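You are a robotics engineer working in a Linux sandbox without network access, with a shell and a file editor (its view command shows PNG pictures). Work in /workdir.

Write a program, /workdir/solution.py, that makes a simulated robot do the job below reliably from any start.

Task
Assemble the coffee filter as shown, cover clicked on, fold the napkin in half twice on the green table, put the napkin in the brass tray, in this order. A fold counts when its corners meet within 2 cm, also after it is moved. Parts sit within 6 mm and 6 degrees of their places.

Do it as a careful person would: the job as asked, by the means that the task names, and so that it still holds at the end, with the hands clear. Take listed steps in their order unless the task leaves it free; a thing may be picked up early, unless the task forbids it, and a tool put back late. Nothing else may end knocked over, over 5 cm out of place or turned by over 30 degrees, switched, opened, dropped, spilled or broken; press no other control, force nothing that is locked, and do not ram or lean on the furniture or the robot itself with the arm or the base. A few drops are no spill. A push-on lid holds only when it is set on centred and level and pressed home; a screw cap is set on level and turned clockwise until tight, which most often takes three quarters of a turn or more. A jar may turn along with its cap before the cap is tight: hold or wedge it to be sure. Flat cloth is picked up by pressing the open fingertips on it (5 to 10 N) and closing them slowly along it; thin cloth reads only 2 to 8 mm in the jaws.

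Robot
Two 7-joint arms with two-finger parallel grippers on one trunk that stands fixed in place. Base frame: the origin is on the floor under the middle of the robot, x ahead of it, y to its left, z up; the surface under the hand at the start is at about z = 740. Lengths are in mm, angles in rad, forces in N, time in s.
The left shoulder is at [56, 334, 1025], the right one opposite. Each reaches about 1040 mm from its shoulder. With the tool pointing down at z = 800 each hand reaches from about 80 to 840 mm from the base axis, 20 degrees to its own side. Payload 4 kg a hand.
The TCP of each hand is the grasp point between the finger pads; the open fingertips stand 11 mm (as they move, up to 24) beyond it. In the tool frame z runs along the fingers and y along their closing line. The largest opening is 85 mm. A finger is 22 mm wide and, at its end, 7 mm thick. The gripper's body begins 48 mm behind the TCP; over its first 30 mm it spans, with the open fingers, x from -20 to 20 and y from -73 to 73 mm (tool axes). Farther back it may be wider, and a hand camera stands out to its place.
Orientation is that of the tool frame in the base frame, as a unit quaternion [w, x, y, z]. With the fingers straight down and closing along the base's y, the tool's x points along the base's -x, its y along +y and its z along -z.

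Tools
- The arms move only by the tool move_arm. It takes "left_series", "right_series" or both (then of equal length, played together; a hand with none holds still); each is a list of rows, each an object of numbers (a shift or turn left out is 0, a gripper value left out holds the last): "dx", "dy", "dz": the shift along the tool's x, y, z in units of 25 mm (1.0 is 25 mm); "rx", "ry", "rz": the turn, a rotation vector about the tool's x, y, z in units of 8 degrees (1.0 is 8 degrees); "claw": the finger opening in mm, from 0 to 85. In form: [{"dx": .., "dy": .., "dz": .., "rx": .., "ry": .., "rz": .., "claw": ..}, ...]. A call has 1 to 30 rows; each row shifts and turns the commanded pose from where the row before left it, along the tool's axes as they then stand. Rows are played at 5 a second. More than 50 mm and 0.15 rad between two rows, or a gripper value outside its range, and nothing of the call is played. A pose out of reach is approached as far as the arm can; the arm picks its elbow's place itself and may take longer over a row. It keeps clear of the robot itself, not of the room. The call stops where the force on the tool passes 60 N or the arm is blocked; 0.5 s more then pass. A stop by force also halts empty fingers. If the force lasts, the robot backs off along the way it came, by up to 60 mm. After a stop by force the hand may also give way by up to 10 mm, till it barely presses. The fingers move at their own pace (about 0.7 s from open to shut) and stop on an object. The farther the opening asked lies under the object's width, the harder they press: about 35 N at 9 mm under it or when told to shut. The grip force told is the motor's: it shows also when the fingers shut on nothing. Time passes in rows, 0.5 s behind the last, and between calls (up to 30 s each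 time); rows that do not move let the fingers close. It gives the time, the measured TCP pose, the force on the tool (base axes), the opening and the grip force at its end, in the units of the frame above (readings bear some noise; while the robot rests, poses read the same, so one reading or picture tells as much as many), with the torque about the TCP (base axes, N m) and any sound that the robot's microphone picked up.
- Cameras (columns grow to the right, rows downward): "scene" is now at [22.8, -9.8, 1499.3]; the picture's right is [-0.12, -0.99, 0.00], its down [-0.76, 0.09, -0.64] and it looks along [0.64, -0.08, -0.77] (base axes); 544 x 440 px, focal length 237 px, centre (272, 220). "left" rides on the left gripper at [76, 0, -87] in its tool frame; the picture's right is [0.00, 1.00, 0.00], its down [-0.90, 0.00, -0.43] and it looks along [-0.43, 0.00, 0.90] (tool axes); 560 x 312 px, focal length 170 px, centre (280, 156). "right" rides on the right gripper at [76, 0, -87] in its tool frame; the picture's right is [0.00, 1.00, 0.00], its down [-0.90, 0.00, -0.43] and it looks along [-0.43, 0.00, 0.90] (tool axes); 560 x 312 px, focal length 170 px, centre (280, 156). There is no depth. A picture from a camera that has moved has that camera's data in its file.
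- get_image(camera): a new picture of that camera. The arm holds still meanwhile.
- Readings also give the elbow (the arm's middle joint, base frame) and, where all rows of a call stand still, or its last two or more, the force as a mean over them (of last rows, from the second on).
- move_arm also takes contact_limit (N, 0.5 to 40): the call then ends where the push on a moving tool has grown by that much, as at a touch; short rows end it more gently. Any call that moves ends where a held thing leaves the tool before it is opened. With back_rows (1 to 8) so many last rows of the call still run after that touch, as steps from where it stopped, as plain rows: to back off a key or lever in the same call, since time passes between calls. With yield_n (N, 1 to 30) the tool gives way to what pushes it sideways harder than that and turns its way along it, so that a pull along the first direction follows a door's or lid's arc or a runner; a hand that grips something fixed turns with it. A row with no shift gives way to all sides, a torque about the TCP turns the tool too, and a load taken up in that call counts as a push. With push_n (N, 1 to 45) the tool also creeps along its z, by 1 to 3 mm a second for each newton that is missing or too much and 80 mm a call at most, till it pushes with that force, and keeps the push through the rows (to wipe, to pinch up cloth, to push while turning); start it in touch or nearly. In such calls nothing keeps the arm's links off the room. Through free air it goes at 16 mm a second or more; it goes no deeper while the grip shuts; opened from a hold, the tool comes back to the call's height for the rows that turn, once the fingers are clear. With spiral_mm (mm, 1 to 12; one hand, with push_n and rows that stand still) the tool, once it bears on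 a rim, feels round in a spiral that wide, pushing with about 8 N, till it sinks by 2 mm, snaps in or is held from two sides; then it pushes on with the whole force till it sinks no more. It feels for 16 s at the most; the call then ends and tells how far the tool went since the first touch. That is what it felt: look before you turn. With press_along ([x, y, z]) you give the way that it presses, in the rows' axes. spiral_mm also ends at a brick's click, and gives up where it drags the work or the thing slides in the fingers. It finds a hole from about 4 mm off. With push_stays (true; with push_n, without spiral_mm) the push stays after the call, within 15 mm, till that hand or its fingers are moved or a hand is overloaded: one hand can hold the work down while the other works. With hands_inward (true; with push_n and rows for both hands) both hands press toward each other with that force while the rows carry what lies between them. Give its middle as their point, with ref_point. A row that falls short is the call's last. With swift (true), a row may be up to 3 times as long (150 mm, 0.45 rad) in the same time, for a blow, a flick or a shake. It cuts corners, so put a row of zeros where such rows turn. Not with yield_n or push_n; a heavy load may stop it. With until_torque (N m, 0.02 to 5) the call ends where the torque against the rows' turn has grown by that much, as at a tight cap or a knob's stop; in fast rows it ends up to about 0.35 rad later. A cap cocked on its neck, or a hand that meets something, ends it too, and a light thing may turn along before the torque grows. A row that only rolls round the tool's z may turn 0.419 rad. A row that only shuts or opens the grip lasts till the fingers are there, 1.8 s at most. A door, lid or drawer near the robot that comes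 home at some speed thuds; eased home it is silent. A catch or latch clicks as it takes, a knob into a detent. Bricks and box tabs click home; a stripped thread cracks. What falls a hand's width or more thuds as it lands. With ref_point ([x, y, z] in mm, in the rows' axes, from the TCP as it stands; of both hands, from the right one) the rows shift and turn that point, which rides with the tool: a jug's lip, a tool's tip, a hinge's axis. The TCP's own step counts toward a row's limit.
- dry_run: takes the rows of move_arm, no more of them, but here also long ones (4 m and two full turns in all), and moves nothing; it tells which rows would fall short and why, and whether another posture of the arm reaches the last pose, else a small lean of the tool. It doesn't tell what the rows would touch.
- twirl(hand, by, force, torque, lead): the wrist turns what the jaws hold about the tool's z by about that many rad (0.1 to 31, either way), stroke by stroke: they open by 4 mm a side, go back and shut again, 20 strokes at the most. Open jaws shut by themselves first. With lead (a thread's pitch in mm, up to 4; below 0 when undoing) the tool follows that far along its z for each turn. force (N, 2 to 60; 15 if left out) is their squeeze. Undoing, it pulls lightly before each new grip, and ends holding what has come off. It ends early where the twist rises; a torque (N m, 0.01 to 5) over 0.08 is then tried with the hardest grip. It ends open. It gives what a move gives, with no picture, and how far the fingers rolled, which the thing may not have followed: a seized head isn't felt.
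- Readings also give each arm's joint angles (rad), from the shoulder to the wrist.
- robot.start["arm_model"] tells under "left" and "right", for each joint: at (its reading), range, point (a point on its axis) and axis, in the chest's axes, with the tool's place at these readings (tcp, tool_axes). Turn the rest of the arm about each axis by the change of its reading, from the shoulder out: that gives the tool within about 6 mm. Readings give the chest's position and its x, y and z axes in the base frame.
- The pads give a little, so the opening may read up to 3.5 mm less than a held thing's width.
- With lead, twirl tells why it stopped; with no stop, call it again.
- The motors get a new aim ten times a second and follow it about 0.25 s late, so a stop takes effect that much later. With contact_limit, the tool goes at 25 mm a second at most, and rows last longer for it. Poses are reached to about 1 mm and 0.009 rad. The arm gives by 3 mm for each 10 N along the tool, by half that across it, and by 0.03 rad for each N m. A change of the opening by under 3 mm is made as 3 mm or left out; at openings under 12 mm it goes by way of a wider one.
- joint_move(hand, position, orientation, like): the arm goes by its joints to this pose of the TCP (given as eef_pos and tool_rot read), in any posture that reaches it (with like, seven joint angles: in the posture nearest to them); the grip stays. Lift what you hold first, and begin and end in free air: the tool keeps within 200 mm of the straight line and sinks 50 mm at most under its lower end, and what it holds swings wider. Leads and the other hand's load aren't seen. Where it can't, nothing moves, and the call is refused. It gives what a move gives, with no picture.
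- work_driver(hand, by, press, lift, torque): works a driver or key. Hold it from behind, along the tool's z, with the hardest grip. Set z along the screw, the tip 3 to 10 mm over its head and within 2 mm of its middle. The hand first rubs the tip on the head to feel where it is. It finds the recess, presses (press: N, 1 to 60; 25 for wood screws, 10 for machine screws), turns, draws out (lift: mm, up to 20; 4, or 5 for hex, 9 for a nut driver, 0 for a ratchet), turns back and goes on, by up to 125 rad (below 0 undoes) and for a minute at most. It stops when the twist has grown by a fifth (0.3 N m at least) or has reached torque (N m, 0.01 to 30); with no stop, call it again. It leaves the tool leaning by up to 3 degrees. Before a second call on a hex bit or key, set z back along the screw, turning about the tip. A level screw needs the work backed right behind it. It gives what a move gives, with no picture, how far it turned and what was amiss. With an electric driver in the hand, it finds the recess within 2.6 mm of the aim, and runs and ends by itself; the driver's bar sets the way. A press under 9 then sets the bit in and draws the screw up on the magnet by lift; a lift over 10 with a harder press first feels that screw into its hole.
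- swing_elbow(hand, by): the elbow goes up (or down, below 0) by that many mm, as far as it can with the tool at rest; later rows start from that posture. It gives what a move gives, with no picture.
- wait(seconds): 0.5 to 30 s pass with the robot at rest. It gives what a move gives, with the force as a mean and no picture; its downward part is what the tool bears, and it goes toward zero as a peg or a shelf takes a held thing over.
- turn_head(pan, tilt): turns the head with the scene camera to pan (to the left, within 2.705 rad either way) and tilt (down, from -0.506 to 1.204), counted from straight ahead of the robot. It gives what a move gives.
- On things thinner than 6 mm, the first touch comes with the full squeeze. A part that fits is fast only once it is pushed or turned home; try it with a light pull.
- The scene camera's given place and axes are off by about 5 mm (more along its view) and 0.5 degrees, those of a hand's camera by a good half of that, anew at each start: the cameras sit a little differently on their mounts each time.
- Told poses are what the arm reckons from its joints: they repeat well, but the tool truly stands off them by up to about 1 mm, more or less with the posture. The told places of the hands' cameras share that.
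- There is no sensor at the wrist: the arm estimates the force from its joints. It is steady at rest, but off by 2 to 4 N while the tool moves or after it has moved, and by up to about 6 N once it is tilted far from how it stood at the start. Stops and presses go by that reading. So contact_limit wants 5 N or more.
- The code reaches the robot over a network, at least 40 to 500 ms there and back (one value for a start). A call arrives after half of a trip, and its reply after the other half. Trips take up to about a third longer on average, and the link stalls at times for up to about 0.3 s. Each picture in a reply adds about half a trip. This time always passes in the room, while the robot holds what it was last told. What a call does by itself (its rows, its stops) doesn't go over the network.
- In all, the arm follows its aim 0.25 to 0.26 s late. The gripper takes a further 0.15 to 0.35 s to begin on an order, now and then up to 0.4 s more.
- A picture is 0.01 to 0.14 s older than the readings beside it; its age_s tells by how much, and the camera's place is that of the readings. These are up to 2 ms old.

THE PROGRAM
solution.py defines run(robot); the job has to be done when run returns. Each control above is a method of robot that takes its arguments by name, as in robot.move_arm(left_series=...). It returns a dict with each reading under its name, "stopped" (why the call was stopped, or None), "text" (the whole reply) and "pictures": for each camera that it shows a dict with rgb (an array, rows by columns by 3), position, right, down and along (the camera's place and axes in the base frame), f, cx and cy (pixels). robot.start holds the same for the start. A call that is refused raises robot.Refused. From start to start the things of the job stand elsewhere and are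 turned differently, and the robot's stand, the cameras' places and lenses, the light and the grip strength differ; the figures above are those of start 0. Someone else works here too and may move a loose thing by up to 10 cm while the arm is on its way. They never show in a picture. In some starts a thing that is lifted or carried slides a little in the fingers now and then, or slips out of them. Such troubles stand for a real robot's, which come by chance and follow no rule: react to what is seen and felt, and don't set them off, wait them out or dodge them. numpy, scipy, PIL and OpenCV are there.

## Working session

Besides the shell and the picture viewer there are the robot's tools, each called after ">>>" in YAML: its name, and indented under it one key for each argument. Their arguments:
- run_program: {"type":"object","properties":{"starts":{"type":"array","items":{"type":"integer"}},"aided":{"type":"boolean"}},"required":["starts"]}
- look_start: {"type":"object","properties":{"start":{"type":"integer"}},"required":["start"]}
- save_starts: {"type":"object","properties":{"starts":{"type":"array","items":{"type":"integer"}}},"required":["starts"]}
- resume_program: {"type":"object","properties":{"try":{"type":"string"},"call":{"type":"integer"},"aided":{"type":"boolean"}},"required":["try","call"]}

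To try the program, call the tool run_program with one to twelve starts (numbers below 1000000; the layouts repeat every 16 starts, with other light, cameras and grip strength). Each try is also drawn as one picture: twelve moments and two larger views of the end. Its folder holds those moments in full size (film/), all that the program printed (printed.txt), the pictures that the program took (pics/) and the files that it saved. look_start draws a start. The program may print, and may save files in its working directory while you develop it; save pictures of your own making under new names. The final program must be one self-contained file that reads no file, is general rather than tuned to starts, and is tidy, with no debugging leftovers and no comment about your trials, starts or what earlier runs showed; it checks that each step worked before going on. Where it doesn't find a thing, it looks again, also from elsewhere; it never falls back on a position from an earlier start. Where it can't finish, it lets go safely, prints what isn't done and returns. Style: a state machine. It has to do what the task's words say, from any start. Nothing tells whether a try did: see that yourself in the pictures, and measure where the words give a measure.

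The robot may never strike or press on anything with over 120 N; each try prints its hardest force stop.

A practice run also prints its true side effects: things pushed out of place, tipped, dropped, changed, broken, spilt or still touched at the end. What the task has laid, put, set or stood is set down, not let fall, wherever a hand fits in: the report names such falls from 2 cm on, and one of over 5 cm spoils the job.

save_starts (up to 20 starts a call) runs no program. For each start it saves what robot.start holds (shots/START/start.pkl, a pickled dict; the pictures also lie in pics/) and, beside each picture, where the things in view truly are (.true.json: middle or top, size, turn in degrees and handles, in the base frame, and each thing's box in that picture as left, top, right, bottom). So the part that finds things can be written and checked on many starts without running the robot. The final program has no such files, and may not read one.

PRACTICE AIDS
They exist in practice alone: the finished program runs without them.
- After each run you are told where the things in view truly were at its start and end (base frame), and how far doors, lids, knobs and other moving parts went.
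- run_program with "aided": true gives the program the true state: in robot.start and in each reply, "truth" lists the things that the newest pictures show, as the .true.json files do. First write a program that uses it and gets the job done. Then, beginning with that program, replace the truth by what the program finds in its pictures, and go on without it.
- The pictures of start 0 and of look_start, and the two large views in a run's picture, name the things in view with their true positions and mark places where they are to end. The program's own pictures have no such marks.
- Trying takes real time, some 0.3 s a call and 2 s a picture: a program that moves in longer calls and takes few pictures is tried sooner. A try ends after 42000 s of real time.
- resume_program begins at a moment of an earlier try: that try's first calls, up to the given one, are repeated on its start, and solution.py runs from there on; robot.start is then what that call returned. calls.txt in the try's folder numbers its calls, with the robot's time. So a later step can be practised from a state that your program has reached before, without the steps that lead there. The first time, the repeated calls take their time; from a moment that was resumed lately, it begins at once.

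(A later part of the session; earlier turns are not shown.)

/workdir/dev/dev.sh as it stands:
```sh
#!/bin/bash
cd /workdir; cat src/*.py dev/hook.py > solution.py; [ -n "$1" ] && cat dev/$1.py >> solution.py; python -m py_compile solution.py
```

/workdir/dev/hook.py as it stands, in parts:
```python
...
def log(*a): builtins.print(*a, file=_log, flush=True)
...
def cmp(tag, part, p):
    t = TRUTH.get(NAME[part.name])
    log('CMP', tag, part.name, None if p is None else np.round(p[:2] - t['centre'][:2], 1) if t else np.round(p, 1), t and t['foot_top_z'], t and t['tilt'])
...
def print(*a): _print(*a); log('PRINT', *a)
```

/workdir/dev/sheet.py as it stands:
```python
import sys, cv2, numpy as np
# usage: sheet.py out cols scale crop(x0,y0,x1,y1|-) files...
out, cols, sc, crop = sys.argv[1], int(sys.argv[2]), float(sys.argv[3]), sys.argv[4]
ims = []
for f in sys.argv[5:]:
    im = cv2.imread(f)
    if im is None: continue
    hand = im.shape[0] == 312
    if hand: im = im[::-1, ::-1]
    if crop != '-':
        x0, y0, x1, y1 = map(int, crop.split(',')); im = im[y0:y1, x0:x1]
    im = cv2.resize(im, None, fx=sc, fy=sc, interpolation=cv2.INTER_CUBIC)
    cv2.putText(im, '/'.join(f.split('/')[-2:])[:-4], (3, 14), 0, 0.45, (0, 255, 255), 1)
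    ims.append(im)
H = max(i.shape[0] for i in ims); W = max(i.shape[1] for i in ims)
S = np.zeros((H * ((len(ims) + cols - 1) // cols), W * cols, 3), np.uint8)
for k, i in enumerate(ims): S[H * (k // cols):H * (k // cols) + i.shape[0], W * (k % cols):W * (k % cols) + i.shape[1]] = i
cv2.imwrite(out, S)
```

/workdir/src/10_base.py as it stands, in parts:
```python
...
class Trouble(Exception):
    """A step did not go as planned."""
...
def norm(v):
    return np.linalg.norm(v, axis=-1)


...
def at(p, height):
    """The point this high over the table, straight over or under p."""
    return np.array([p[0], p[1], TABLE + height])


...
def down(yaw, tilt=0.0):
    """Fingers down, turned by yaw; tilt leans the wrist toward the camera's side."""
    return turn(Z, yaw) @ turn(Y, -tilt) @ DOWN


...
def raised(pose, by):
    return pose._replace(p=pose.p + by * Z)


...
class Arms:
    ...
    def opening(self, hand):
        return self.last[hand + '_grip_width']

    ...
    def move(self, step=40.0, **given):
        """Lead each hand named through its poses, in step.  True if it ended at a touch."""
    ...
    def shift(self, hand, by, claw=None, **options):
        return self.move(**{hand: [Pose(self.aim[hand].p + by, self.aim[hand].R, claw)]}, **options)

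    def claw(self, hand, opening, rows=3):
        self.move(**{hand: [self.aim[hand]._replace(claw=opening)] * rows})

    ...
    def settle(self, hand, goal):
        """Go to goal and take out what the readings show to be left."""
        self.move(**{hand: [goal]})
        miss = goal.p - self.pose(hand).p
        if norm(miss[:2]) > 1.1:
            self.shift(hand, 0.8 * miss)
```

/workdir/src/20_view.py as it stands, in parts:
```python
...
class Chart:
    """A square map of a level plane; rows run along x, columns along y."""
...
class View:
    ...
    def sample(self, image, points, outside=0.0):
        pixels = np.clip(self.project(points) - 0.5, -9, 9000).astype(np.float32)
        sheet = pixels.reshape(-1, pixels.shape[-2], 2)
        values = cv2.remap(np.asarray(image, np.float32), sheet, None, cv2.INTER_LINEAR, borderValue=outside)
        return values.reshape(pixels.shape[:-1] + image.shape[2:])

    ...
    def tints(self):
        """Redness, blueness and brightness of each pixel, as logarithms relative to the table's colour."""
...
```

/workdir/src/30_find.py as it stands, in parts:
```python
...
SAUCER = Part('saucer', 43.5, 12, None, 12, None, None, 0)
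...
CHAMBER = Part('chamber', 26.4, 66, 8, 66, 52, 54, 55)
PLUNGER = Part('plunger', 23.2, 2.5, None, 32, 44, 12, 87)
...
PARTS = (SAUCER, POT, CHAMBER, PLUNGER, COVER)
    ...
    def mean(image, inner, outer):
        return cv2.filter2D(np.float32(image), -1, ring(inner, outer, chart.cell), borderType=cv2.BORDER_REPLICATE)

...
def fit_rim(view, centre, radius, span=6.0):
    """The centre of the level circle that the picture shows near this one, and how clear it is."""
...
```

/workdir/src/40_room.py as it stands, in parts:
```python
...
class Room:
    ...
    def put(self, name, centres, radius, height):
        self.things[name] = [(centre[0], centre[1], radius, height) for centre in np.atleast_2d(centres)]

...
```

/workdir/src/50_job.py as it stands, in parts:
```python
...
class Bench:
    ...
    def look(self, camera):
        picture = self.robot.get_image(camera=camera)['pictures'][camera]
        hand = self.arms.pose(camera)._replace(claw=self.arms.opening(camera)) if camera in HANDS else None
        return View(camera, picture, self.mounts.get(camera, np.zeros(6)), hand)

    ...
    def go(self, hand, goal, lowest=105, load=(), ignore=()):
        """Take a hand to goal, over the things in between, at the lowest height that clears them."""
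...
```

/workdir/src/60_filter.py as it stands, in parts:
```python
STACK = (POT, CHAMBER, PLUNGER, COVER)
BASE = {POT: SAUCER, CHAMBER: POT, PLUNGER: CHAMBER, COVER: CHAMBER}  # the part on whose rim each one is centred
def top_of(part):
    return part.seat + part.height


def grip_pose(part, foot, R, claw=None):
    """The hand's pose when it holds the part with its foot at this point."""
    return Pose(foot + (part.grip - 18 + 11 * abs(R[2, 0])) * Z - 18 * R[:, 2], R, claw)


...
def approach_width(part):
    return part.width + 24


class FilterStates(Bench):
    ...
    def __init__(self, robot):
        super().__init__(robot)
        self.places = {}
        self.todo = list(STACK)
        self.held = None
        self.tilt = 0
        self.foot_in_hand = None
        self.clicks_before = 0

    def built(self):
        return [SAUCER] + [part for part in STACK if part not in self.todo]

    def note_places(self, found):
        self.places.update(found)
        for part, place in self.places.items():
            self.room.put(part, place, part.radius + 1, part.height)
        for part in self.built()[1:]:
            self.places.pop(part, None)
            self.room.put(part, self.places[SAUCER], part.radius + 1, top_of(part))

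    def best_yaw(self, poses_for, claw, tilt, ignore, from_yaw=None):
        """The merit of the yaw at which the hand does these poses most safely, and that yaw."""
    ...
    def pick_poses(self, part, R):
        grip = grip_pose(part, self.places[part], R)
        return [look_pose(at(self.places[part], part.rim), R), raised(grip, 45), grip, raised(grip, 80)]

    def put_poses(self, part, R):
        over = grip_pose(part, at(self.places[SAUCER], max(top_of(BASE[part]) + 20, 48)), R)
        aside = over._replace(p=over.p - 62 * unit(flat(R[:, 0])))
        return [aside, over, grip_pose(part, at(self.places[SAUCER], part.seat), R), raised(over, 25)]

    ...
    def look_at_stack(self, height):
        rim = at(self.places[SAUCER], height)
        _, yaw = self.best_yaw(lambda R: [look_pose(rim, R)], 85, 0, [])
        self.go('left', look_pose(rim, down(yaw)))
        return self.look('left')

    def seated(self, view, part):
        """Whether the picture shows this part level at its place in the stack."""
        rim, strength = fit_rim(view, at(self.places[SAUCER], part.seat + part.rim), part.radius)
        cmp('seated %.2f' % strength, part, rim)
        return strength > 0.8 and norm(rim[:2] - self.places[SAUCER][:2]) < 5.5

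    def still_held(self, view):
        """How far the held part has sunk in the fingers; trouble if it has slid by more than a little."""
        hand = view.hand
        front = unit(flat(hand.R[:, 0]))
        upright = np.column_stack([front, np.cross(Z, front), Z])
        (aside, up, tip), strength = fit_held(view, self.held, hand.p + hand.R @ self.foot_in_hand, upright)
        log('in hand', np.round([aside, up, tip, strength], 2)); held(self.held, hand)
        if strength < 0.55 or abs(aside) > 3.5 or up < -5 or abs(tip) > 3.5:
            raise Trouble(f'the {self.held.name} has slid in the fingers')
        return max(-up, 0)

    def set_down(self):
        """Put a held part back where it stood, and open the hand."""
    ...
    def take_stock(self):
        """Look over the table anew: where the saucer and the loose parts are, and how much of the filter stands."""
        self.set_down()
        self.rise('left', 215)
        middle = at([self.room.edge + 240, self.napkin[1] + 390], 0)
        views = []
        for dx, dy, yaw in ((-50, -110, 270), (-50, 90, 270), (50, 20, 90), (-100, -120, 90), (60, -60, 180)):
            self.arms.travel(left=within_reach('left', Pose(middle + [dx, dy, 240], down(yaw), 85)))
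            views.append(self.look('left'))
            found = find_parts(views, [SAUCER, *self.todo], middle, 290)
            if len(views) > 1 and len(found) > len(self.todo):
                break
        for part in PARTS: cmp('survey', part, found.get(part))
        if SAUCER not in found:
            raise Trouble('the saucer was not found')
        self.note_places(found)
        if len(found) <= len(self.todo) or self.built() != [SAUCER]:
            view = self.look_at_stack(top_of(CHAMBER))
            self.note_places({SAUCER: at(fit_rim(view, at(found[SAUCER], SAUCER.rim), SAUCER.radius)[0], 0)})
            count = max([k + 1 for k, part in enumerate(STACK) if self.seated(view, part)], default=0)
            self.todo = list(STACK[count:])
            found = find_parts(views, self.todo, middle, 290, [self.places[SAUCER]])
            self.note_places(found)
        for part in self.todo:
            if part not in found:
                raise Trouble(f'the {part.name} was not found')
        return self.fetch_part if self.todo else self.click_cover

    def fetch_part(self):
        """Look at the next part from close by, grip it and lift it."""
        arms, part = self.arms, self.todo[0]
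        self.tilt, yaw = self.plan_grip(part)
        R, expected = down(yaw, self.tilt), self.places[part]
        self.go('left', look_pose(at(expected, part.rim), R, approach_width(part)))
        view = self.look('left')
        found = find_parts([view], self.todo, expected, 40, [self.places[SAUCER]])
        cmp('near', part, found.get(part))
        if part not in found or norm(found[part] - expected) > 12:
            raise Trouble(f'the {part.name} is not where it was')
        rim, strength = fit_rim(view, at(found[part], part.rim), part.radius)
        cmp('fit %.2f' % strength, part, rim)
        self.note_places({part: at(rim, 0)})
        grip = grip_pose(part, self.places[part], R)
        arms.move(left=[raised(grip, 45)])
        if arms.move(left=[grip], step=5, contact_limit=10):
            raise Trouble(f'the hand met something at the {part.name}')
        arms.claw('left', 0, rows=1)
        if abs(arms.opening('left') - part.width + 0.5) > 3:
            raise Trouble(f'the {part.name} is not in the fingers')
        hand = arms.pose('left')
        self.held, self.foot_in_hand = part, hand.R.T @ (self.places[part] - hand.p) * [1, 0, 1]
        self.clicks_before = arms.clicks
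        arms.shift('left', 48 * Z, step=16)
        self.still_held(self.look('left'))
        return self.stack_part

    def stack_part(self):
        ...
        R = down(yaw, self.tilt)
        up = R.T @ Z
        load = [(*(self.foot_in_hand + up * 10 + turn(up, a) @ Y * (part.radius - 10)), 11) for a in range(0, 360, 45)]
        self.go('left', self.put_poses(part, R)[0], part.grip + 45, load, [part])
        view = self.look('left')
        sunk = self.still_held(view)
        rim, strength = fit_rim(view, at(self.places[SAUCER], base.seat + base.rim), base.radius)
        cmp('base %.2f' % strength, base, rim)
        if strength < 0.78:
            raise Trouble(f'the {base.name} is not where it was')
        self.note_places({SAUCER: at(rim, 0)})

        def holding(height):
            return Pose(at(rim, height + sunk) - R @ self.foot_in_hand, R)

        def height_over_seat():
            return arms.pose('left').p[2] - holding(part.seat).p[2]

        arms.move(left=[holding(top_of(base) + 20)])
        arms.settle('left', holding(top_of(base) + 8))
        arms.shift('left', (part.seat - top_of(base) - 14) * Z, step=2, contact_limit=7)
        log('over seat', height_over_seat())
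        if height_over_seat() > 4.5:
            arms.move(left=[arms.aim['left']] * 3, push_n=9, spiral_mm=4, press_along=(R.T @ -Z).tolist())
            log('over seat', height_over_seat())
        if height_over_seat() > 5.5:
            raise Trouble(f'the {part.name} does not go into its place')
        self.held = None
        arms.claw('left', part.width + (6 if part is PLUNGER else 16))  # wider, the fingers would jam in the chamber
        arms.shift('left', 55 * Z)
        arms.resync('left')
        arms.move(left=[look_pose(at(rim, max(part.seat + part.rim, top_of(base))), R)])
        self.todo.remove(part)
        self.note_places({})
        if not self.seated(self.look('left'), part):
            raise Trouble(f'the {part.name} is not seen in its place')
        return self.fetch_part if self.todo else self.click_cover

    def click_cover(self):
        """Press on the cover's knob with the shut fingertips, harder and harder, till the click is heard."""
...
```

```bash
cd /workdir; python - <<'E'
s=open('src/60_filter.py').read()
a=s.index("    def seated(self, view, part):"); b=s.index("    def still_held(self, view):")
s=s[:a]+'''    def seated(self, view, part):
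        """Whether the picture shows this part at its place in the stack."""
        middle = self.places[SAUCER]
        if part is PLUNGER:  # it shows as a bright floor in the dark chamber
            floor = Chart(middle, 12, 2, part.seat + part.rim)
            log('floor', view.sample(view.tints[..., 2], floor.points).mean())
            return view.sample(view.tints[..., 2], floor.points).mean() > -1.1 and self.seated(view, CHAMBER)
        rim, strength = fit_rim(view, at(middle, part.seat + part.rim), part.radius)
        cmp('seated %.2f' % strength, part, rim)
        return strength > 0.75 and norm(rim[:2] - middle[:2]) < 5.5

'''+s[b:]
a=s.index("        self.note_places(found)\n        if len(found) <= len(self.todo)"); b=s.index("    def fetch_part(self):")
s=s[:a]+'''        self.note_places(found)
        while self.todo and self.todo[0] not in found:
            part = self.todo[0]
            view = self.look_at_stack(max(part.seat + part.rim, top_of(BASE[part])))
            self.note_places({SAUCER: at(fit_rim(view, at(found[SAUCER], SAUCER.rim), SAUCER.radius)[0], 0)})
            if self.seated(view, part):
                self.todo.remove(part)
            elif part in self.places and self.tried == part:
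                return self.lift_off
            else:
                raise Trouble(f'the {part.name} was not found')
        for part in self.todo:
            if part not in found:
                raise Trouble(f'the {part.name} was not found')
        self.note_places({})
        return self.fetch_part if self.todo else self.click_cover

    def grip(self, part, foot, R):
        """Come down over a part that has its foot at this point, grip it and lift it."""
        arms = self.arms
        pose = grip_pose(part, foot, R)
        arms.move(left=[raised(pose, 45)])
        if arms.move(left=[pose], step=5, contact_limit=10):
            raise Trouble(f'the hand met something at the {part.name}')
        arms.claw('left', 0, rows=1)
        if abs(arms.opening('left') - part.width + 0.5) > 3:
            raise Trouble(f'the {part.name} is not in the fingers')
        hand = arms.pose('left')
        self.held, self.foot_in_hand = part, hand.R.T @ (foot - hand.p) * [1, 0, 1]
        self.clicks_before = arms.clicks
        arms.shift('left', 48 * Z, step=16)

    def lift_off(self):
        """Take a part that does not sit right off the stack again."""
        part, self.tried = self.tried, None
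        foot = at(self.places[SAUCER], part.seat + 2)
        _, yaw = self.best_yaw(lambda R: self.put_poses(part, R), approach_width(part), 0, [part, *self.built()])
        self.go('left', raised(grip_pose(part, foot, down(yaw), approach_width(part)), 45))
        self.grip(part, foot, down(yaw))
        return self.take_stock

'''+s[b:]
a=s.index("        grip = grip_pose(part, self.places[part], R)\n        arms.move(left=[raised(grip, 45)])"); b=s.index("        self.still_held(self.look('left'))\n        return self.stack_part")
s=s[:a]+"        self.grip(part, self.places[part], R)\n"+s[b:]
s=s.replace("        arms, part = self.arms, self.todo[0]\n","        part = self.todo[0]\n")
s=s.replace("""        if strength < 0.78:
            raise Trouble(f'the {base.name} is not where it was')
""","""        if strength < 0.85:
            self.todo = list(STACK[max(PARTS.index(base) - 1, 0):])
            raise Trouble(f'the {base.name} is not where it was')
""")
s=s.replace("""        arms.settle('left', holding(top_of(base) + 8))
        arms.shift('left', (part.seat - top_of(base) - 14) * Z, step=2, contact_limit=7)
        log('over seat', height_over_seat())
""","""        arms.settle('left', holding(top_of(base) + 14))
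        self.tried = part
        if not arms.shift('left', (part.seat - top_of(base) - 21) * Z, step=2, contact_limit=7):
            raise Trouble(f'the {base.name} was not felt')
        log('over seat', height_over_seat())
""")
s=s.replace("""        self.todo.remove(part)
        self.note_places({})
        if not self.seated(self.look('left'), part):
            raise Trouble(f'the {part.name} is not seen in its place')
""","""        if not self.seated(self.look('left'), part):
            raise Trouble(f'the {part.name} is not seen in its place')
        self.todo.remove(part)
        self.note_places({})
""")
s=s.replace("        self.held = None\n        self.tilt = 0","        self.held = self.tried = None\n        self.tilt = 0")
s=s.replace("""        for part in self.built()[1:]:
            self.places.pop(part, None)
            self.room.put(part, self.places[SAUCER], part.radius + 1, top_of(part))""","""        for part in self.built()[1:]:
            self.room.put(part, self.places[SAUCER], part.radius + 1, top_of(part))""")
open('src/60_filter.py','w').write(s)
E
sed -n 95,150p src/60_filter.py
```

```text
        cmp('seated %.2f' % strength, part, rim)
        return strength > 0.75 and norm(rim[:2] - middle[:2]) < 5.5

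    def still_held(self, view):
        """How far the held part has sunk in the fingers; trouble if it has slid by more than a little."""
        hand = view.hand
        front = unit(flat(hand.R[:, 0]))
        upright = np.column_stack([front, np.cross(Z, front), Z])
        (aside, up, tip), strength = fit_held(view, self.held, hand.p + hand.R @ self.foot_in_hand, upright)
        log('in hand', np.round([aside, up, tip, strength], 2)); held(self.held, hand)
        if strength < 0.55 or abs(aside) > 3.5 or up < -5 or abs(tip) > 3.5:
            raise Trouble(f'the {self.held.name} has slid in the fingers')
        return max(-up, 0)

    def set_down(self):
        """Put a held part back where it stood, and open the hand."""
        arms, part = self.arms, self.held
        if part and arms.opening('left') > 3:
            R = arms.aim['left'].R
            rest = Pose(self.places[part] - R @ self.foot_in_hand, R)
            if norm(flat(rest.p - arms.aim['left'].p)) > 8:
                self.rise('left', top_of(BASE[part]) + part.grip + 20)
                self.go('left', raised(rest, 48), part.grip + 76, ignore=[part])
            arms.move(left=[raised(rest, -3)], step=4, contact_limit=6)
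        self.held = None
        arms.claw('left', min(arms.opening('left') + 14, 85))
        self.rise('left', 150)

    def take_stock(self):
        """Look over the table anew: where the saucer and the loose parts are, and how much of the filter stands."""
        self.set_down()
        self.rise('left', 215)
        middle = at([self.room.edge + 240, self.napkin[1] + 390], 0)
        views = []
        for dx, dy, yaw in ((-50, -110, 270), (-50, 90, 270), (50, 20, 90), (-100, -120, 90), (60, -60, 180)):
            self.arms.travel(left=within_reach('left', Pose(middle + [dx, dy, 240], down(yaw), 85)))
            views.append(self.look('left'))
            found = find_parts(views, [SAUCER, *self.todo], middle, 290)
            if len(views) > 1 and len(found) > len(self.todo):
                break
        for part in PARTS: cmp('survey', part, found.get(part))
        if SAUCER not in found:
            raise Trouble('the saucer was not found')
        self.note_places(found)
        while self.todo and self.todo[0] not in found:
            part = self.todo[0]
            view = self.look_at_stack(max(part.seat + part.rim, top_of(BASE[part])))
            self.note_places({SAUCER: at(fit_rim(view, at(found[SAUCER], SAUCER.rim), SAUCER.radius)[0], 0)})
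            if self.seated(view, part):
                self.todo.remove(part)
            elif part in self.places and self.tried == part:
                return self.lift_off
            else:
                raise Trouble(f'the {part.name} was not found')
        for part in self.todo:
            if part not in found:
```

```bash
cd /workdir; cat > src/90_run.py <<'E'


class Job(NapkinStates):
    """Runs the states; after trouble it goes on from the state that looks things over anew."""

    def run(self):
        state, setbacks = self.survey, 0
        while state:
            try:
                state = state()
            except (Trouble, self.robot.Refused) as trouble:
                print(f'{state.__name__}: {trouble}')
                if isinstance(trouble, Slipped):
                    self.held = None
                setbacks += 1
                state = self.recovery(state) if setbacks <= 20 else self.give_up()

    def recovery(self, state):
        if state == self.survey:
            return self.survey
        return self.take_stock if hasattr(FilterStates, state.__name__) else self.find_napkin

    def give_up(self):
        try:
            self.set_down()
        except (Trouble, self.robot.Refused):
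            pass
        print('not done')


def run(robot):
    Job(robot).run()
E
dev/dev.sh; python dev/mock.py 060_start3 2>&1 | tail; tail -5 /tmp/mock/log.txt | cut -c1-200
```

```text
#89 move_arm 0.0 click_cover:912 run:932  l [575.82, 332.67, 965.53] F[0.0, 0.0, 0.0] w2 g0.1
#90 move_arm 0.0 go:624 look_at_stack:738  l [575.82, 287.67, 956.0] F[0.0, 0.0, 0.0] w2 g0.1
#91 PIC left look_at_stack:739 click_cover:915
CMP seated 0.96 cover [-0.4 -0.6] [853.0, 878.0] 0
END [{'name': 'drip saucer', 'centre': [575.0, 332.0, 746.0], 'size': [88.0, 88.0, 12.0], 'yaw': 73.0, 'tilt': 0, 'foot_top_z': [740.0, 752.0]}, {'name': 'filter pot', 'centre': [577.0, 333.0, 773.0],
```

>>> run_program:
  starts: [0,4,8,9,10,11,12,13,14,15]
  aided: true

```text
start 0: the program ran to its end; ended at 184 s after 120 calls; force stops 0; side effects: none; picture: runs/061_start0/film.png
truly, at the start (base frame, mm): drip saucer middle [560.0, 142.0, 746.0], turned -93.0 degrees; filter pot middle [783.0, 162.0, 770.0], turned 178.0 degrees; coffee chamber middle [506.0, 315.0, 773.0], turned 84.0 degrees; plunger middle [662.0, 160.0, 756.0], turned -167.0 degrees; filter cover middle [599.0, 378.0, 752.0], turned -34.0 degrees; napkin middle [642.0, -95.0, 740.0], its own corners [[468.0, 85.0, 741.0], [465.0, -259.0, 741.0], [807.0, -268.0, 741.0], [810.0, 75.0, 741.0]], 100% lying open; green table top [713.0, -100.0, 740.0], turned -90.0 degrees; tray top [635.0, -484.0, 744.0], turned -67.0 degrees; brass tray middle [635.0, -484.0, 751.0], turned -67.0 degrees
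truly, at the end (base frame, mm): drip saucer middle [560.0, 142.0, 746.0], turned -93.0 degrees; filter pot middle [562.0, 144.0, 773.0], turned 178.0 degrees; coffee chamber middle [562.0, 143.0, 828.0], turned 84.0 degrees; filter cover middle [562.0, 143.0, 865.0], turned -34.0 degrees; napkin middle [642.0, -95.0, 740.0], its own corners [[468.0, 85.0, 741.0], [465.0, -259.0, 741.0], [807.0, -268.0, 741.0], [810.0, 75.0, 741.0]], 100% lying open; green table top [713.0, -100.0, 740.0], turned -90.0 degrees; tray top [635.0, -484.0, 744.0], turned -67.0 degrees; brass tray middle [635.0, -484.0, 751.0], turned -67.0 degrees; leaflet middle [941.0, 151.0, 873.0], turned -88.0 degrees
stack_part: the saucer was not felt

start 4: the program ran to its end; ended at 201 s after 114 calls; force stops 0; side effects: none; picture: runs/061_start4/film.png
truly, at the start (base frame, mm): drip saucer middle [728.0, 240.0, 746.0], turned 15.0 degrees; filter pot middle [697.0, 350.0, 770.0], turned 158.0 degrees; coffee chamber middle [605.0, 407.0, 773.0], turned -55.0 degrees; plunger middle [426.0, 239.0, 756.0], turned 177.0 degrees; filter cover middle [528.0, 292.0, 752.0], turned -119.0 degrees; napkin middle [609.0, -9.0, 740.0], its own corners [[456.0, 189.0, 741.0], [415.0, -152.0, 741.0], [754.0, -199.0, 741.0], [794.0, 141.0, 741.0]], 100% lying open; green table top [712.0, 0.0, 740.0], turned -90.0 degrees; tray top [607.0, -335.0, 744.0], turned -88.0 degrees; brass tray middle [607.0, -335.0, 751.0], turned -88.0 degrees; leaflet middle [914.0, 213.0, 873.0], turned -94.0 degrees; coffee beaker middle [880.0, -250.0, 775.0], turned 90.0 degrees
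truly, at the end (base frame, mm): drip saucer middle [728.0, 240.0, 746.0], turned 15.0 degrees; filter pot middle [729.0, 240.0, 773.0], turned 129.0 degrees; coffee chamber middle [729.0, 239.0, 828.0], turned -59.0 degrees; filter cover middle [729.0, 239.0, 865.0], turned -119.0 degrees; napkin middle [609.0, -9.0, 740.0], its own corners [[456.0, 189.0, 741.0], [415.0, -152.0, 741.0], [754.0, -199.0, 741.0], [794.0, 141.0, 741.0]], 100% lying open; green table top [712.0, 0.0, 740.0], turned -90.0 degrees; tray top [607.0, -335.0, 744.0], turned -88.0 degrees; leaflet middle [914.0, 213.0, 873.0], turned -94.0 degrees; brass tray middle [607.0, -335.0, 751.0], turned -88.0 degrees
stack_part: the cover has slid in the fingers

start 8: the program ran to its end; ended at 172 s after 103 calls; force stops 0; side effects: none; picture: runs/061_start8/film.png
truly, at the start (base frame, mm): drip saucer middle [408.0, 537.0, 746.0], turned 16.0 degrees; filter pot middle [551.0, 475.0, 770.0], turned -14.0 degrees; coffee chamber middle [522.0, 564.0, 773.0], turned -9.0 degrees; plunger middle [649.0, 348.0, 756.0], turned 141.0 degrees; filter cover middle [500.0, 387.0, 752.0], turned -179.0 degrees; napkin middle [522.0, 89.0, 740.0], its own corners [[325.0, 243.0, 741.0], [370.0, -97.0, 741.0], [710.0, -59.0, 741.0], [664.0, 282.0, 741.0]], 100% lying open; green table top [662.0, 100.0, 740.0], turned -90.0 degrees; tray top [510.0, -294.0, 744.0], turned -114.0 degrees; brass tray middle [510.0, -294.0, 751.0], turned -114.0 degrees; leaflet middle [847.0, 448.0, 873.0], turned -94.0 degrees
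truly, at the end (base frame, mm): drip saucer middle [408.0, 538.0, 746.0], turned 16.0 degrees; filter pot middle [410.0, 540.0, 773.0], turned -17.0 degrees; coffee chamber middle [410.0, 540.0, 828.0], turned -9.0 degrees; filter cover middle [410.0, 540.0, 865.0], turned -179.0 degrees; napkin middle [522.0, 89.0, 740.0], its own corners [[325.0, 243.0, 741.0], [370.0, -97.0, 741.0], [710.0, -59.0, 741.0], [664.0, 282.0, 741.0]], 100% lying open; green table top [662.0, 100.0, 740.0], turned -90.0 degrees; tray top [510.0, -294.0, 744.0], turned -114.0 degrees; brass tray middle [510.0, -294.0, 751.0], turned -114.0 degrees
fetch_part: the pot is not in the fingers

start 9: the program ran to its end; ended at 141 s after 90 calls; force stops 0; side effects: none; picture: runs/061_start9/film.png
truly, at the start (base frame, mm): drip saucer middle [650.0, 302.0, 746.0], turned 10.0 degrees; filter pot middle [634.0, 467.0, 770.0], turned 102.0 degrees; coffee chamber middle [385.0, 354.0, 773.0], turned 152.0 degrees; plunger middle [542.0, 271.0, 756.0], turned -29.0 degrees; filter cover middle [418.0, 506.0, 752.0], turned -131.0 degrees; napkin middle [555.0, 23.0, 740.0], its own corners [[371.0, 192.0, 741.0], [389.0, -150.0, 741.0], [730.0, -139.0, 741.0], [712.0, 203.0, 741.0]], 100% lying open; green table top [662.0, 50.0, 740.0], turned -90.0 degrees; tray top [460.0, -294.0, 744.0], turned -91.0 degrees; brass tray middle [460.0, -294.0, 751.0], turned -91.0 degrees; leaflet middle [832.0, 348.0, 873.0], turned -89.0 degrees
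truly, at the end (base frame, mm): drip saucer middle [650.0, 302.0, 746.0], turned 10.0 degrees; filter pot middle [653.0, 303.0, 773.0], turned 103.0 degrees; coffee chamber middle [652.0, 303.0, 828.0], turned 152.0 degrees; filter cover middle [652.0, 303.0, 865.0], turned -131.0 degrees; napkin middle [555.0, 23.0, 740.0], its own corners [[371.0, 192.0, 741.0], [389.0, -150.0, 741.0], [730.0, -139.0, 741.0], [712.0, 203.0, 741.0]], 100% lying open; green table top [662.0, 50.0, 740.0], turned -90.0 degrees; tray top [460.0, -294.0, 744.0], turned -91.0 degrees; leaflet middle [832.0, 348.0, 873.0], turned -89.0 degrees; brass tray middle [460.0, -294.0, 751.0], turned -91.0 degrees

start 10: the program ran to its end; ended at 184 s after 106 calls; force stops 0; side effects: none; picture: runs/061_start10/film.png
truly, at the start (base frame, mm): drip saucer middle [602.0, 379.0, 746.0], turned 86.0 degrees; filter pot middle [432.0, 490.0, 770.0], turned -51.0 degrees; coffee chamber middle [543.0, 503.0, 773.0], turned -120.0 degrees; plunger middle [452.0, 400.0, 756.0], turned -156.0 degrees; filter cover middle [714.0, 449.0, 752.0], turned -106.0 degrees; napkin middle [552.0, 74.0, 740.0], its own corners [[391.0, 265.0, 741.0], [365.0, -77.0, 741.0], [705.0, -110.0, 741.0], [731.0, 232.0, 741.0]], 100% lying open; green table top [712.0, 100.0, 740.0], turned -90.0 degrees; tray top [611.0, -293.0, 744.0], turned -112.0 degrees; leaflet middle [904.0, 342.0, 873.0], turned -86.0 degrees
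truly, at the end (base frame, mm): drip saucer middle [602.0, 379.0, 746.0], turned 86.0 degrees; filter pot middle [603.0, 379.0, 773.0], turned -51.0 degrees; coffee chamber middle [604.0, 379.0, 828.0], turned -120.0 degrees; filter cover middle [604.0, 379.0, 865.0], turned -106.0 degrees; napkin middle [552.0, 74.0, 740.0], its own corners [[391.0, 265.0, 741.0], [365.0, -77.0, 741.0], [705.0, -110.0, 741.0], [731.0, 232.0, 741.0]], 100% lying open; green table top [712.0, 100.0, 740.0], turned -90.0 degrees; tray top [611.0, -293.0, 744.0], turned -112.0 degrees; leaflet middle [904.0, 342.0, 873.0], turned -86.0 degrees; brass tray middle [611.0, -293.0, 751.0], turned -112.0 degrees
fetch_part: the pot is not in the fingers

start 11: the program ran to its end; ended at 166 s after 109 calls; force stops 0; side effects: none; picture: runs/061_start11/film.png
truly, at the start (base frame, mm): drip saucer middle [534.0, 221.0, 746.0], turned -116.0 degrees; filter pot middle [665.0, 299.0, 770.0], turned 151.0 degrees; coffee chamber middle [536.0, 412.0, 773.0], turned -111.0 degrees; plunger middle [376.0, 403.0, 756.0], turned 156.0 degrees; filter cover middle [481.0, 330.0, 752.0], turned 94.0 degrees; napkin middle [532.0, -63.0, 740.0], its own corners [[359.0, 118.0, 741.0], [355.0, -225.0, 741.0], [696.0, -237.0, 741.0], [701.0, 107.0, 741.0]], 100% lying open; green table top [662.0, -50.0, 740.0], turned -90.0 degrees; tray top [555.0, -387.0, 744.0], turned -105.0 degrees; leaflet middle [835.0, 66.0, 873.0], turned -86.0 degrees; brass tray middle [555.0, -387.0, 751.0], turned -105.0 degrees; coffee beaker middle [830.0, -300.0, 775.0], turned 90.0 degrees
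truly, at the end (base frame, mm): drip saucer middle [534.0, 221.0, 746.0], turned -116.0 degrees; filter pot middle [534.0, 218.0, 773.0], turned 127.0 degrees; coffee chamber middle [534.0, 218.0, 828.0], turned -110.0 degrees; filter cover middle [534.0, 218.0, 865.0], turned 94.0 degrees; napkin middle [532.0, -63.0, 740.0], its own corners [[359.0, 118.0, 741.0], [355.0, -225.0, 741.0], [696.0, -237.0, 741.0], [701.0, 107.0, 741.0]], 100% lying open; green table top [662.0, -50.0, 740.0], turned -90.0 degrees; tray top [555.0, -387.0, 744.0], turned -105.0 degrees; brass tray middle [555.0, -387.0, 751.0], turned -105.0 degrees; leaflet middle [835.0, 66.0, 873.0], turned -86.0 degrees
fetch_part: the hand met something at the pot

start 12: the program ran to its end; ended at 133 s after 93 calls; force stops 0; side effects: none; picture: runs/061_start12/film.png
truly, at the start (base frame, mm): drip saucer middle [544.0, 401.0, 746.0], turned 121.0 degrees; filter pot middle [539.0, 513.0, 770.0], turned 11.0 degrees; coffee chamber middle [558.0, 288.0, 773.0], turned -69.0 degrees; plunger middle [417.0, 409.0, 756.0], turned 37.0 degrees; filter cover middle [317.0, 372.0, 752.0], turned -67.0 degrees; napkin middle [442.0, 27.0, 740.0], its own corners [[278.0, 216.0, 741.0], [257.0, -127.0, 741.0], [598.0, -154.0, 741.0], [619.0, 189.0, 741.0]], 100% lying open; green table top [562.0, 50.0, 740.0], turned -90.0 degrees; tray top [434.0, -329.0, 744.0], turned -89.0 degrees
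truly, at the end (base frame, mm): drip saucer middle [544.0, 401.0, 746.0], turned 121.0 degrees; filter pot middle [547.0, 401.0, 773.0], turned 10.0 degrees; coffee chamber middle [547.0, 401.0, 828.0], turned -69.0 degrees; filter cover middle [547.0, 401.0, 865.0], turned -67.0 degrees; napkin middle [442.0, 27.0, 740.0], its own corners [[278.0, 216.0, 741.0], [257.0, -127.0, 741.0], [598.0, -154.0, 741.0], [619.0, 189.0, 741.0]], 100% lying open; green table top [562.0, 50.0, 740.0], turned -90.0 degrees; tray top [434.0, -329.0, 744.0], turned -89.0 degrees; leaflet middle [750.0, 254.0, 873.0], turned -84.0 degrees; brass tray middle [434.0, -329.0, 751.0], turned -89.0 degrees; cooling bowl middle [720.0, -320.0, 759.0], turned 90.0 degrees

start 13: the program ran to its end; ended at 228 s after 142 calls; force stops 0; side effects: none; picture: runs/061_start13/film.png
truly, at the start (base frame, mm): drip saucer middle [486.0, 215.0, 746.0], turned 154.0 degrees; filter pot middle [757.0, 227.0, 770.0], turned -60.0 degrees; coffee chamber middle [591.0, 443.0, 773.0], turned 85.0 degrees; plunger middle [632.0, 279.0, 756.0], turned -2.0 degrees; filter cover middle [461.0, 332.0, 752.0], turned 127.0 degrees; napkin middle [643.0, -51.0, 740.0], its own corners [[472.0, 131.0, 741.0], [464.0, -212.0, 741.0], [805.0, -227.0, 741.0], [814.0, 116.0, 741.0]], 100% lying open; green table top [713.0, -50.0, 740.0], turned -90.0 degrees; tray top [605.0, -447.0, 744.0], turned -120.0 degrees; brass tray middle [605.0, -447.0, 751.0], turned -120.0 degrees
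truly, at the end (base frame, mm): drip saucer middle [486.0, 215.0, 746.0], turned 154.0 degrees; filter pot middle [487.0, 216.0, 773.0], turned -60.0 degrees; coffee chamber middle [487.0, 216.0, 828.0], turned 85.0 degrees; filter cover middle [487.0, 216.0, 865.0], turned 136.0 degrees; napkin middle [643.0, -51.0, 740.0], its own corners [[472.0, 131.0, 741.0], [464.0, -212.0, 741.0], [805.0, -227.0, 741.0], [814.0, 116.0, 741.0]], 100% lying open; green table top [713.0, -50.0, 740.0], turned -90.0 degrees; tray top [605.0, -447.0, 744.0], turned -120.0 degrees; brass tray middle [605.0, -447.0, 751.0], turned -120.0 degrees; leaflet middle [939.0, 157.0, 873.0], turned -87.0 degrees
fetch_part: the plunger is not where it was
stack_part: the plunger has slid in the fingers
stack_part: the cover has slid in the fingers
take_stock: it slipped from the fingers

start 14: the program ran to its end; ended at 146 s after 89 calls; force stops 0; side effects: none; picture: runs/061_start14/film.png
truly, at the start (base frame, mm): drip saucer middle [498.0, 566.0, 746.0], turned -20.0 degrees; filter pot middle [649.0, 536.0, 770.0], turned -34.0 degrees; coffee chamber middle [653.0, 400.0, 773.0], turned -68.0 degrees; plunger middle [473.0, 330.0, 756.0], turned -6.0 degrees; filter cover middle [564.0, 337.0, 752.0], turned 101.0 degrees; napkin middle [554.0, 88.0, 740.0], its own corners [[378.0, 266.0, 741.0], [379.0, -78.0, 741.0], [721.0, -84.0, 741.0], [720.0, 260.0, 741.0]], 100% lying open; green table top [712.0, 100.0, 740.0], turned -90.0 degrees; tray top [654.0, -289.0, 744.0], turned -104.0 degrees
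truly, at the end (base frame, mm): drip saucer middle [499.0, 566.0, 746.0], turned -20.0 degrees; filter pot middle [501.0, 567.0, 773.0], turned -34.0 degrees; coffee chamber middle [502.0, 567.0, 828.0], turned -68.0 degrees; filter cover middle [502.0, 567.0, 865.0], turned 101.0 degrees; napkin middle [554.0, 88.0, 740.0], its own corners [[378.0, 266.0, 741.0], [379.0, -78.0, 741.0], [721.0, -84.0, 741.0], [720.0, 260.0, 741.0]], 100% lying open; green table top [712.0, 100.0, 740.0], turned -90.0 degrees; tray top [654.0, -289.0, 744.0], turned -104.0 degrees; leaflet middle [862.0, 463.0, 873.0], turned -90.0 degrees; brass tray middle [654.0, -289.0, 751.0], turned -104.0 degrees

start 15: the program ran to its end; ended at 226 s after 144 calls; force stops 0; side effects: none; picture: runs/061_start15/film.png
truly, at the start (base frame, mm): drip saucer middle [699.0, 339.0, 746.0], turned 49.0 degrees; filter pot middle [578.0, 455.0, 770.0], turned 122.0 degrees; coffee chamber middle [642.0, 574.0, 773.0], turned -42.0 degrees; plunger middle [560.0, 369.0, 756.0], turned -124.0 degrees; filter cover middle [530.0, 604.0, 752.0], turned -88.0 degrees; napkin middle [609.0, 79.0, 740.0], its own corners [[432.0, 255.0, 741.0], [436.0, -88.0, 741.0], [777.0, -91.0, 741.0], [774.0, 252.0, 741.0]], 100% lying open; green table top [712.0, 100.0, 740.0], turned -90.0 degrees; tray top [555.0, -271.0, 744.0], turned -100.0 degrees; brass tray middle [555.0, -271.0, 751.0], turned -100.0 degrees; leaflet middle [911.0, 380.0, 873.0], turned -85.0 degrees
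truly, at the end (base frame, mm): drip saucer middle [699.0, 339.0, 746.0], turned 49.0 degrees; filter pot middle [699.0, 340.0, 773.0], turned 121.0 degrees; coffee chamber middle [698.0, 339.0, 828.0], turned -42.0 degrees; filter cover middle [698.0, 339.0, 865.0], turned -88.0 degrees; napkin middle [609.0, 79.0, 740.0], its own corners [[432.0, 255.0, 741.0], [436.0, -88.0, 741.0], [777.0, -91.0, 741.0], [774.0, 252.0, 741.0]], 100% lying open; green table top [712.0, 100.0, 740.0], turned -90.0 degrees; tray top [555.0, -271.0, 744.0], turned -100.0 degrees; leaflet middle [911.0, 380.0, 873.0], turned -85.0 degrees; brass tray middle [555.0, -271.0, 751.0], turned -100.0 degrees
fetch_part: the pot is not where it was
stack_part: the cover has slid in the fingers
stack_part: the cover has slid in the fingers
```

```bash
cd /workdir; grep -n -B9 -A4 "PRINT" runs/061_start0/log.txt | cut -c1-190; grep -h "over seat" runs/061_*/log.txt | awk '{printf "%.1f ", $3}'; echo; grep -h "CMP base.*saucer" runs/061_*/log.txt | cut -c1-60; grep -h floor runs/061_*/log.txt | awk '{printf "%.1f ", $2}'
```

```text
37-#25 move_arm 48.5 go:624 stack_part:858  l [496.8, 130.3, 848.6] F[0.5, -1.2, -0.4] w52.9 g34.6
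38-#26 move_arm 49.3 go:626 stack_part:858  l [496.6, 130.4, 839.2] F[-0.2, -1.1, -2.4] w52.9 g34.8
39-#27 PIC left stack_part:859 run:932
40-in hand [-3.   -3.8  -2.4   0.92]
41-HELD pot [-2.7  0.1 22.5] 0
42-CMP base 0.96 saucer [1.1 1.7] [740.0, 752.0] 0
43-#28 move_arm 51.5 stack_part:874 run:932  l [555.4, 142.6, 829.2] F[-0.7, -0.1, -1.8] w52.9 g35.3
44-#29 move_arm 52.4 settle:210 stack_part:875  l [555.2, 142.7, 823.8] F[-0.6, -0.4, -0.7] w52.9 g34.7
45-#30 move_arm 56.0 stack_part:877 run:932 {'contact_limit': 7} l [555.9, 142.4, 795.3] F[-0.1, 1.0, 2.8] w52.9 g34.5
46:PRINT stack_part: the saucer was not felt
47-#31 move_arm 57.6 rise:632 set_down:770  l [555.8, 142.8, 821.0] F[-1.3, -0.5, -3.0] w52.9 g34.5
48-#32 move_arm 58.8 go:623 set_down:771  l [556.4, 143.2, 864.9] F[-0.9, 0.2, -1.4] w52.9 g34.5
49-#33 move_arm 60.6 go:624 set_down:771  l [780.0, 160.4, 864.3] F[-0.5, -0.8, -0.6] w52.9 g34.0
50-#34 move_arm 61.6 go:626 set_down:771  l [779.7, 160.5, 841.7] F[-0.5, 0.7, -1.5] w52.9 g34.6
-0.7 -0.2 -0.1 1.2 -1.0 0.0 0.1 1.2 -1.7 -1.6 -0.8 -0.9 -1.0 -0.4 -0.2 1.1 -1.7 -2.1 -0.2 1.3 -0.8 -1.8 0.1 -2.0 -0.0 0.1 0.0 1.1 -0.2 0.3 -0.1 1.3 -0.3 -0.3 -0.1 0.1 0.1 -0.0 0.0 1.3 
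CMP base 0.96 saucer [1.1 1.7] [740.0, 752.0] 0
CMP base 0.95 saucer [0.7 2.3] [740.0, 752.0] 0
CMP base 0.99 saucer [0.5 1. ] [740.0, 752.0] 0
CMP base 0.99 saucer [-0.1 -0.9] [740.0, 752.0] 0
CMP base 1.00 saucer [1.3 1.4] [740.0, 752.0] 0
CMP base 0.97 saucer [1.7 1.1] [740.0, 752.0] 0
CMP base 0.99 saucer [1.9 1.7] [740.0, 752.0] 0
CMP base 0.99 saucer [0.4 0.8] [740.0, 752.0] 0
CMP base 1.00 saucer [-0.2 -0.3] [740.0, 752.0] 0
CMP base 1.00 saucer [-0.1  1.3] [740.0, 752.0] 0
CMP base 0.99 saucer [1.5 0.1] [740.0, 752.0] 0
-0.5 -0.3 -0.1 -0.3 -0.0 -0.4 -0.3 -0.4 -0.3 -0.3 
```

```bash
cd /workdir; python - <<'E'
s=open('src/60_filter.py').read()
s=s.replace("(part.seat - top_of(base) - 21) * Z","(part.seat - top_of(base) - sunk - 21) * Z")
open('src/60_filter.py','w').write(s)
E
ls runs/054_start9 runs/055_start9; cat runs/054_start9/printed.txt runs/055_start9/printed.txt | cut -c1-200; python dev/sheet.py /tmp/s.png 3 0.8 - runs/054_start9/{f0,f1,g0,w2,w3,w4,r0,r1}.png runs/055_start9/d0.png
```

```text
runs/054_start9:
calls.txt
f0.pkl
f0.png
f1.pkl
f1.png
film
film.png
g0.pkl
g0.png
g1.pkl
g1.png
g2.pkl
g2.png
log.txt
pics
printed.txt
r.pkl
r.png
r0.pkl
r0.png
r1.pkl
r1.png
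s.pkl
s.png
solution.py
w2.pkl
w2.png
w3.pkl
w3.png
w4.pkl
w4.png
w5.pkl
w5.png
w6.pkl
w6.png

runs/055_start9:
c0.pkl
c0.png
c1.pkl
c1.png
c2.pkl
c2.png
c3.pkl
c3.png
c4.pkl
c4.png
calls.txt
d0.pkl
d0.png
film
film.png
h0.pkl
h0.png
h1.pkl
h1.png
h2.pkl
h2.png
log.txt
pics
printed.txt
s.pkl
s.png
solution.py
{'start': 1, 'stop': 4}
lay T-B(d,n) -8 -4 | -5 -2
lay   #5 [2.0, 50.0] 2 178 2 | 2 -166 2 | 4 -171 1 | 6 170 1 max 349 top 34 
turn T-B(d,n) -5 -6 | 3 7
turn  #9 [2.0, 50.0] -30 101 -2 | 192 -159 5 | 186 -161 1 | -22 101 -3 max 342 top 34 
rise  #15 [2.0, 56.1] 2 26 -21 | 206 203 181 | 200 203 185 | 6 21 -12 max 337 top 36 
grip  #17 [2.0, 1.7] 6 29 -1 | 206 203 181 | 200 203 185 | 6 23 -1 max 324 top 34 
w2    #19 [2.0, 1.4] -88 82 285 | -52 110 -34 | -78 110 -33 | -90 86 281 max 322 top 289 
w3    #21 [2.0, 1.4] 216 1 136 | 30 87 1 | 28 85 2 | 214 4 131 max 244 top 140 
w4    #23 [2.0, 1.4] 78 81 70 | 52 77 1 | 52 74 2 | 76 84 66 max 73 top 75 
w5    #25 [2.0, 1.4] 50 88 37 | 52 77 1 | 52 74 2 | 48 92 33 max 37 top 41 
w6    #27 [2.0, 1.4] 58 76 29 | 56 72 1 | 54 70 2 | 56 80 25 max 28 top 33 
off   #29 [2.0, 16.3] 50 67 7 | 56 72 1 | 54 69 2 | 48 74 4 max 9 top 28 
fold2 #33 [20.1, 16.3] 50 67 7 | 56 72 1 | 54 69 2 | 48 74 4 max 9 top 28 
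{'start': 5, 'stop': 6}
F [1.1, 2.7, 1.8] [0. 0. 0.]
drag  #6 [20.1, 30.3] -26 25 1 | -18 29 -6 | -20 26 -4 | -28 32 -3 max 11 top 28 
rise  #11 [20.1, 56.4] -8 24 -5 | -2 18 -2 | -4 20 -3 | -12 16 -4 max 10 top 28 
grip  #13 [20.1, 3.1] -9 25 -4 | -2 18 -2 | -3 22 -3 | -11 18 -4 max 10 top 28 
lift  #15 [20.1, 2.7] 98 97 280 | 106 101 274 | 104 99 277 | 96 102 275 max 10 top 284 
lay   #19 [20.1, 2.7] -72 -86 48 | -66 -80 42 | -67 -83 44 | -76 -82 42 max 10 top 55 
end   #22 [20.1, 16.0] -83 -93 4 | -78 -91 1 | -81 -88 2 | -87 -85 2 max 10 top 27 
```

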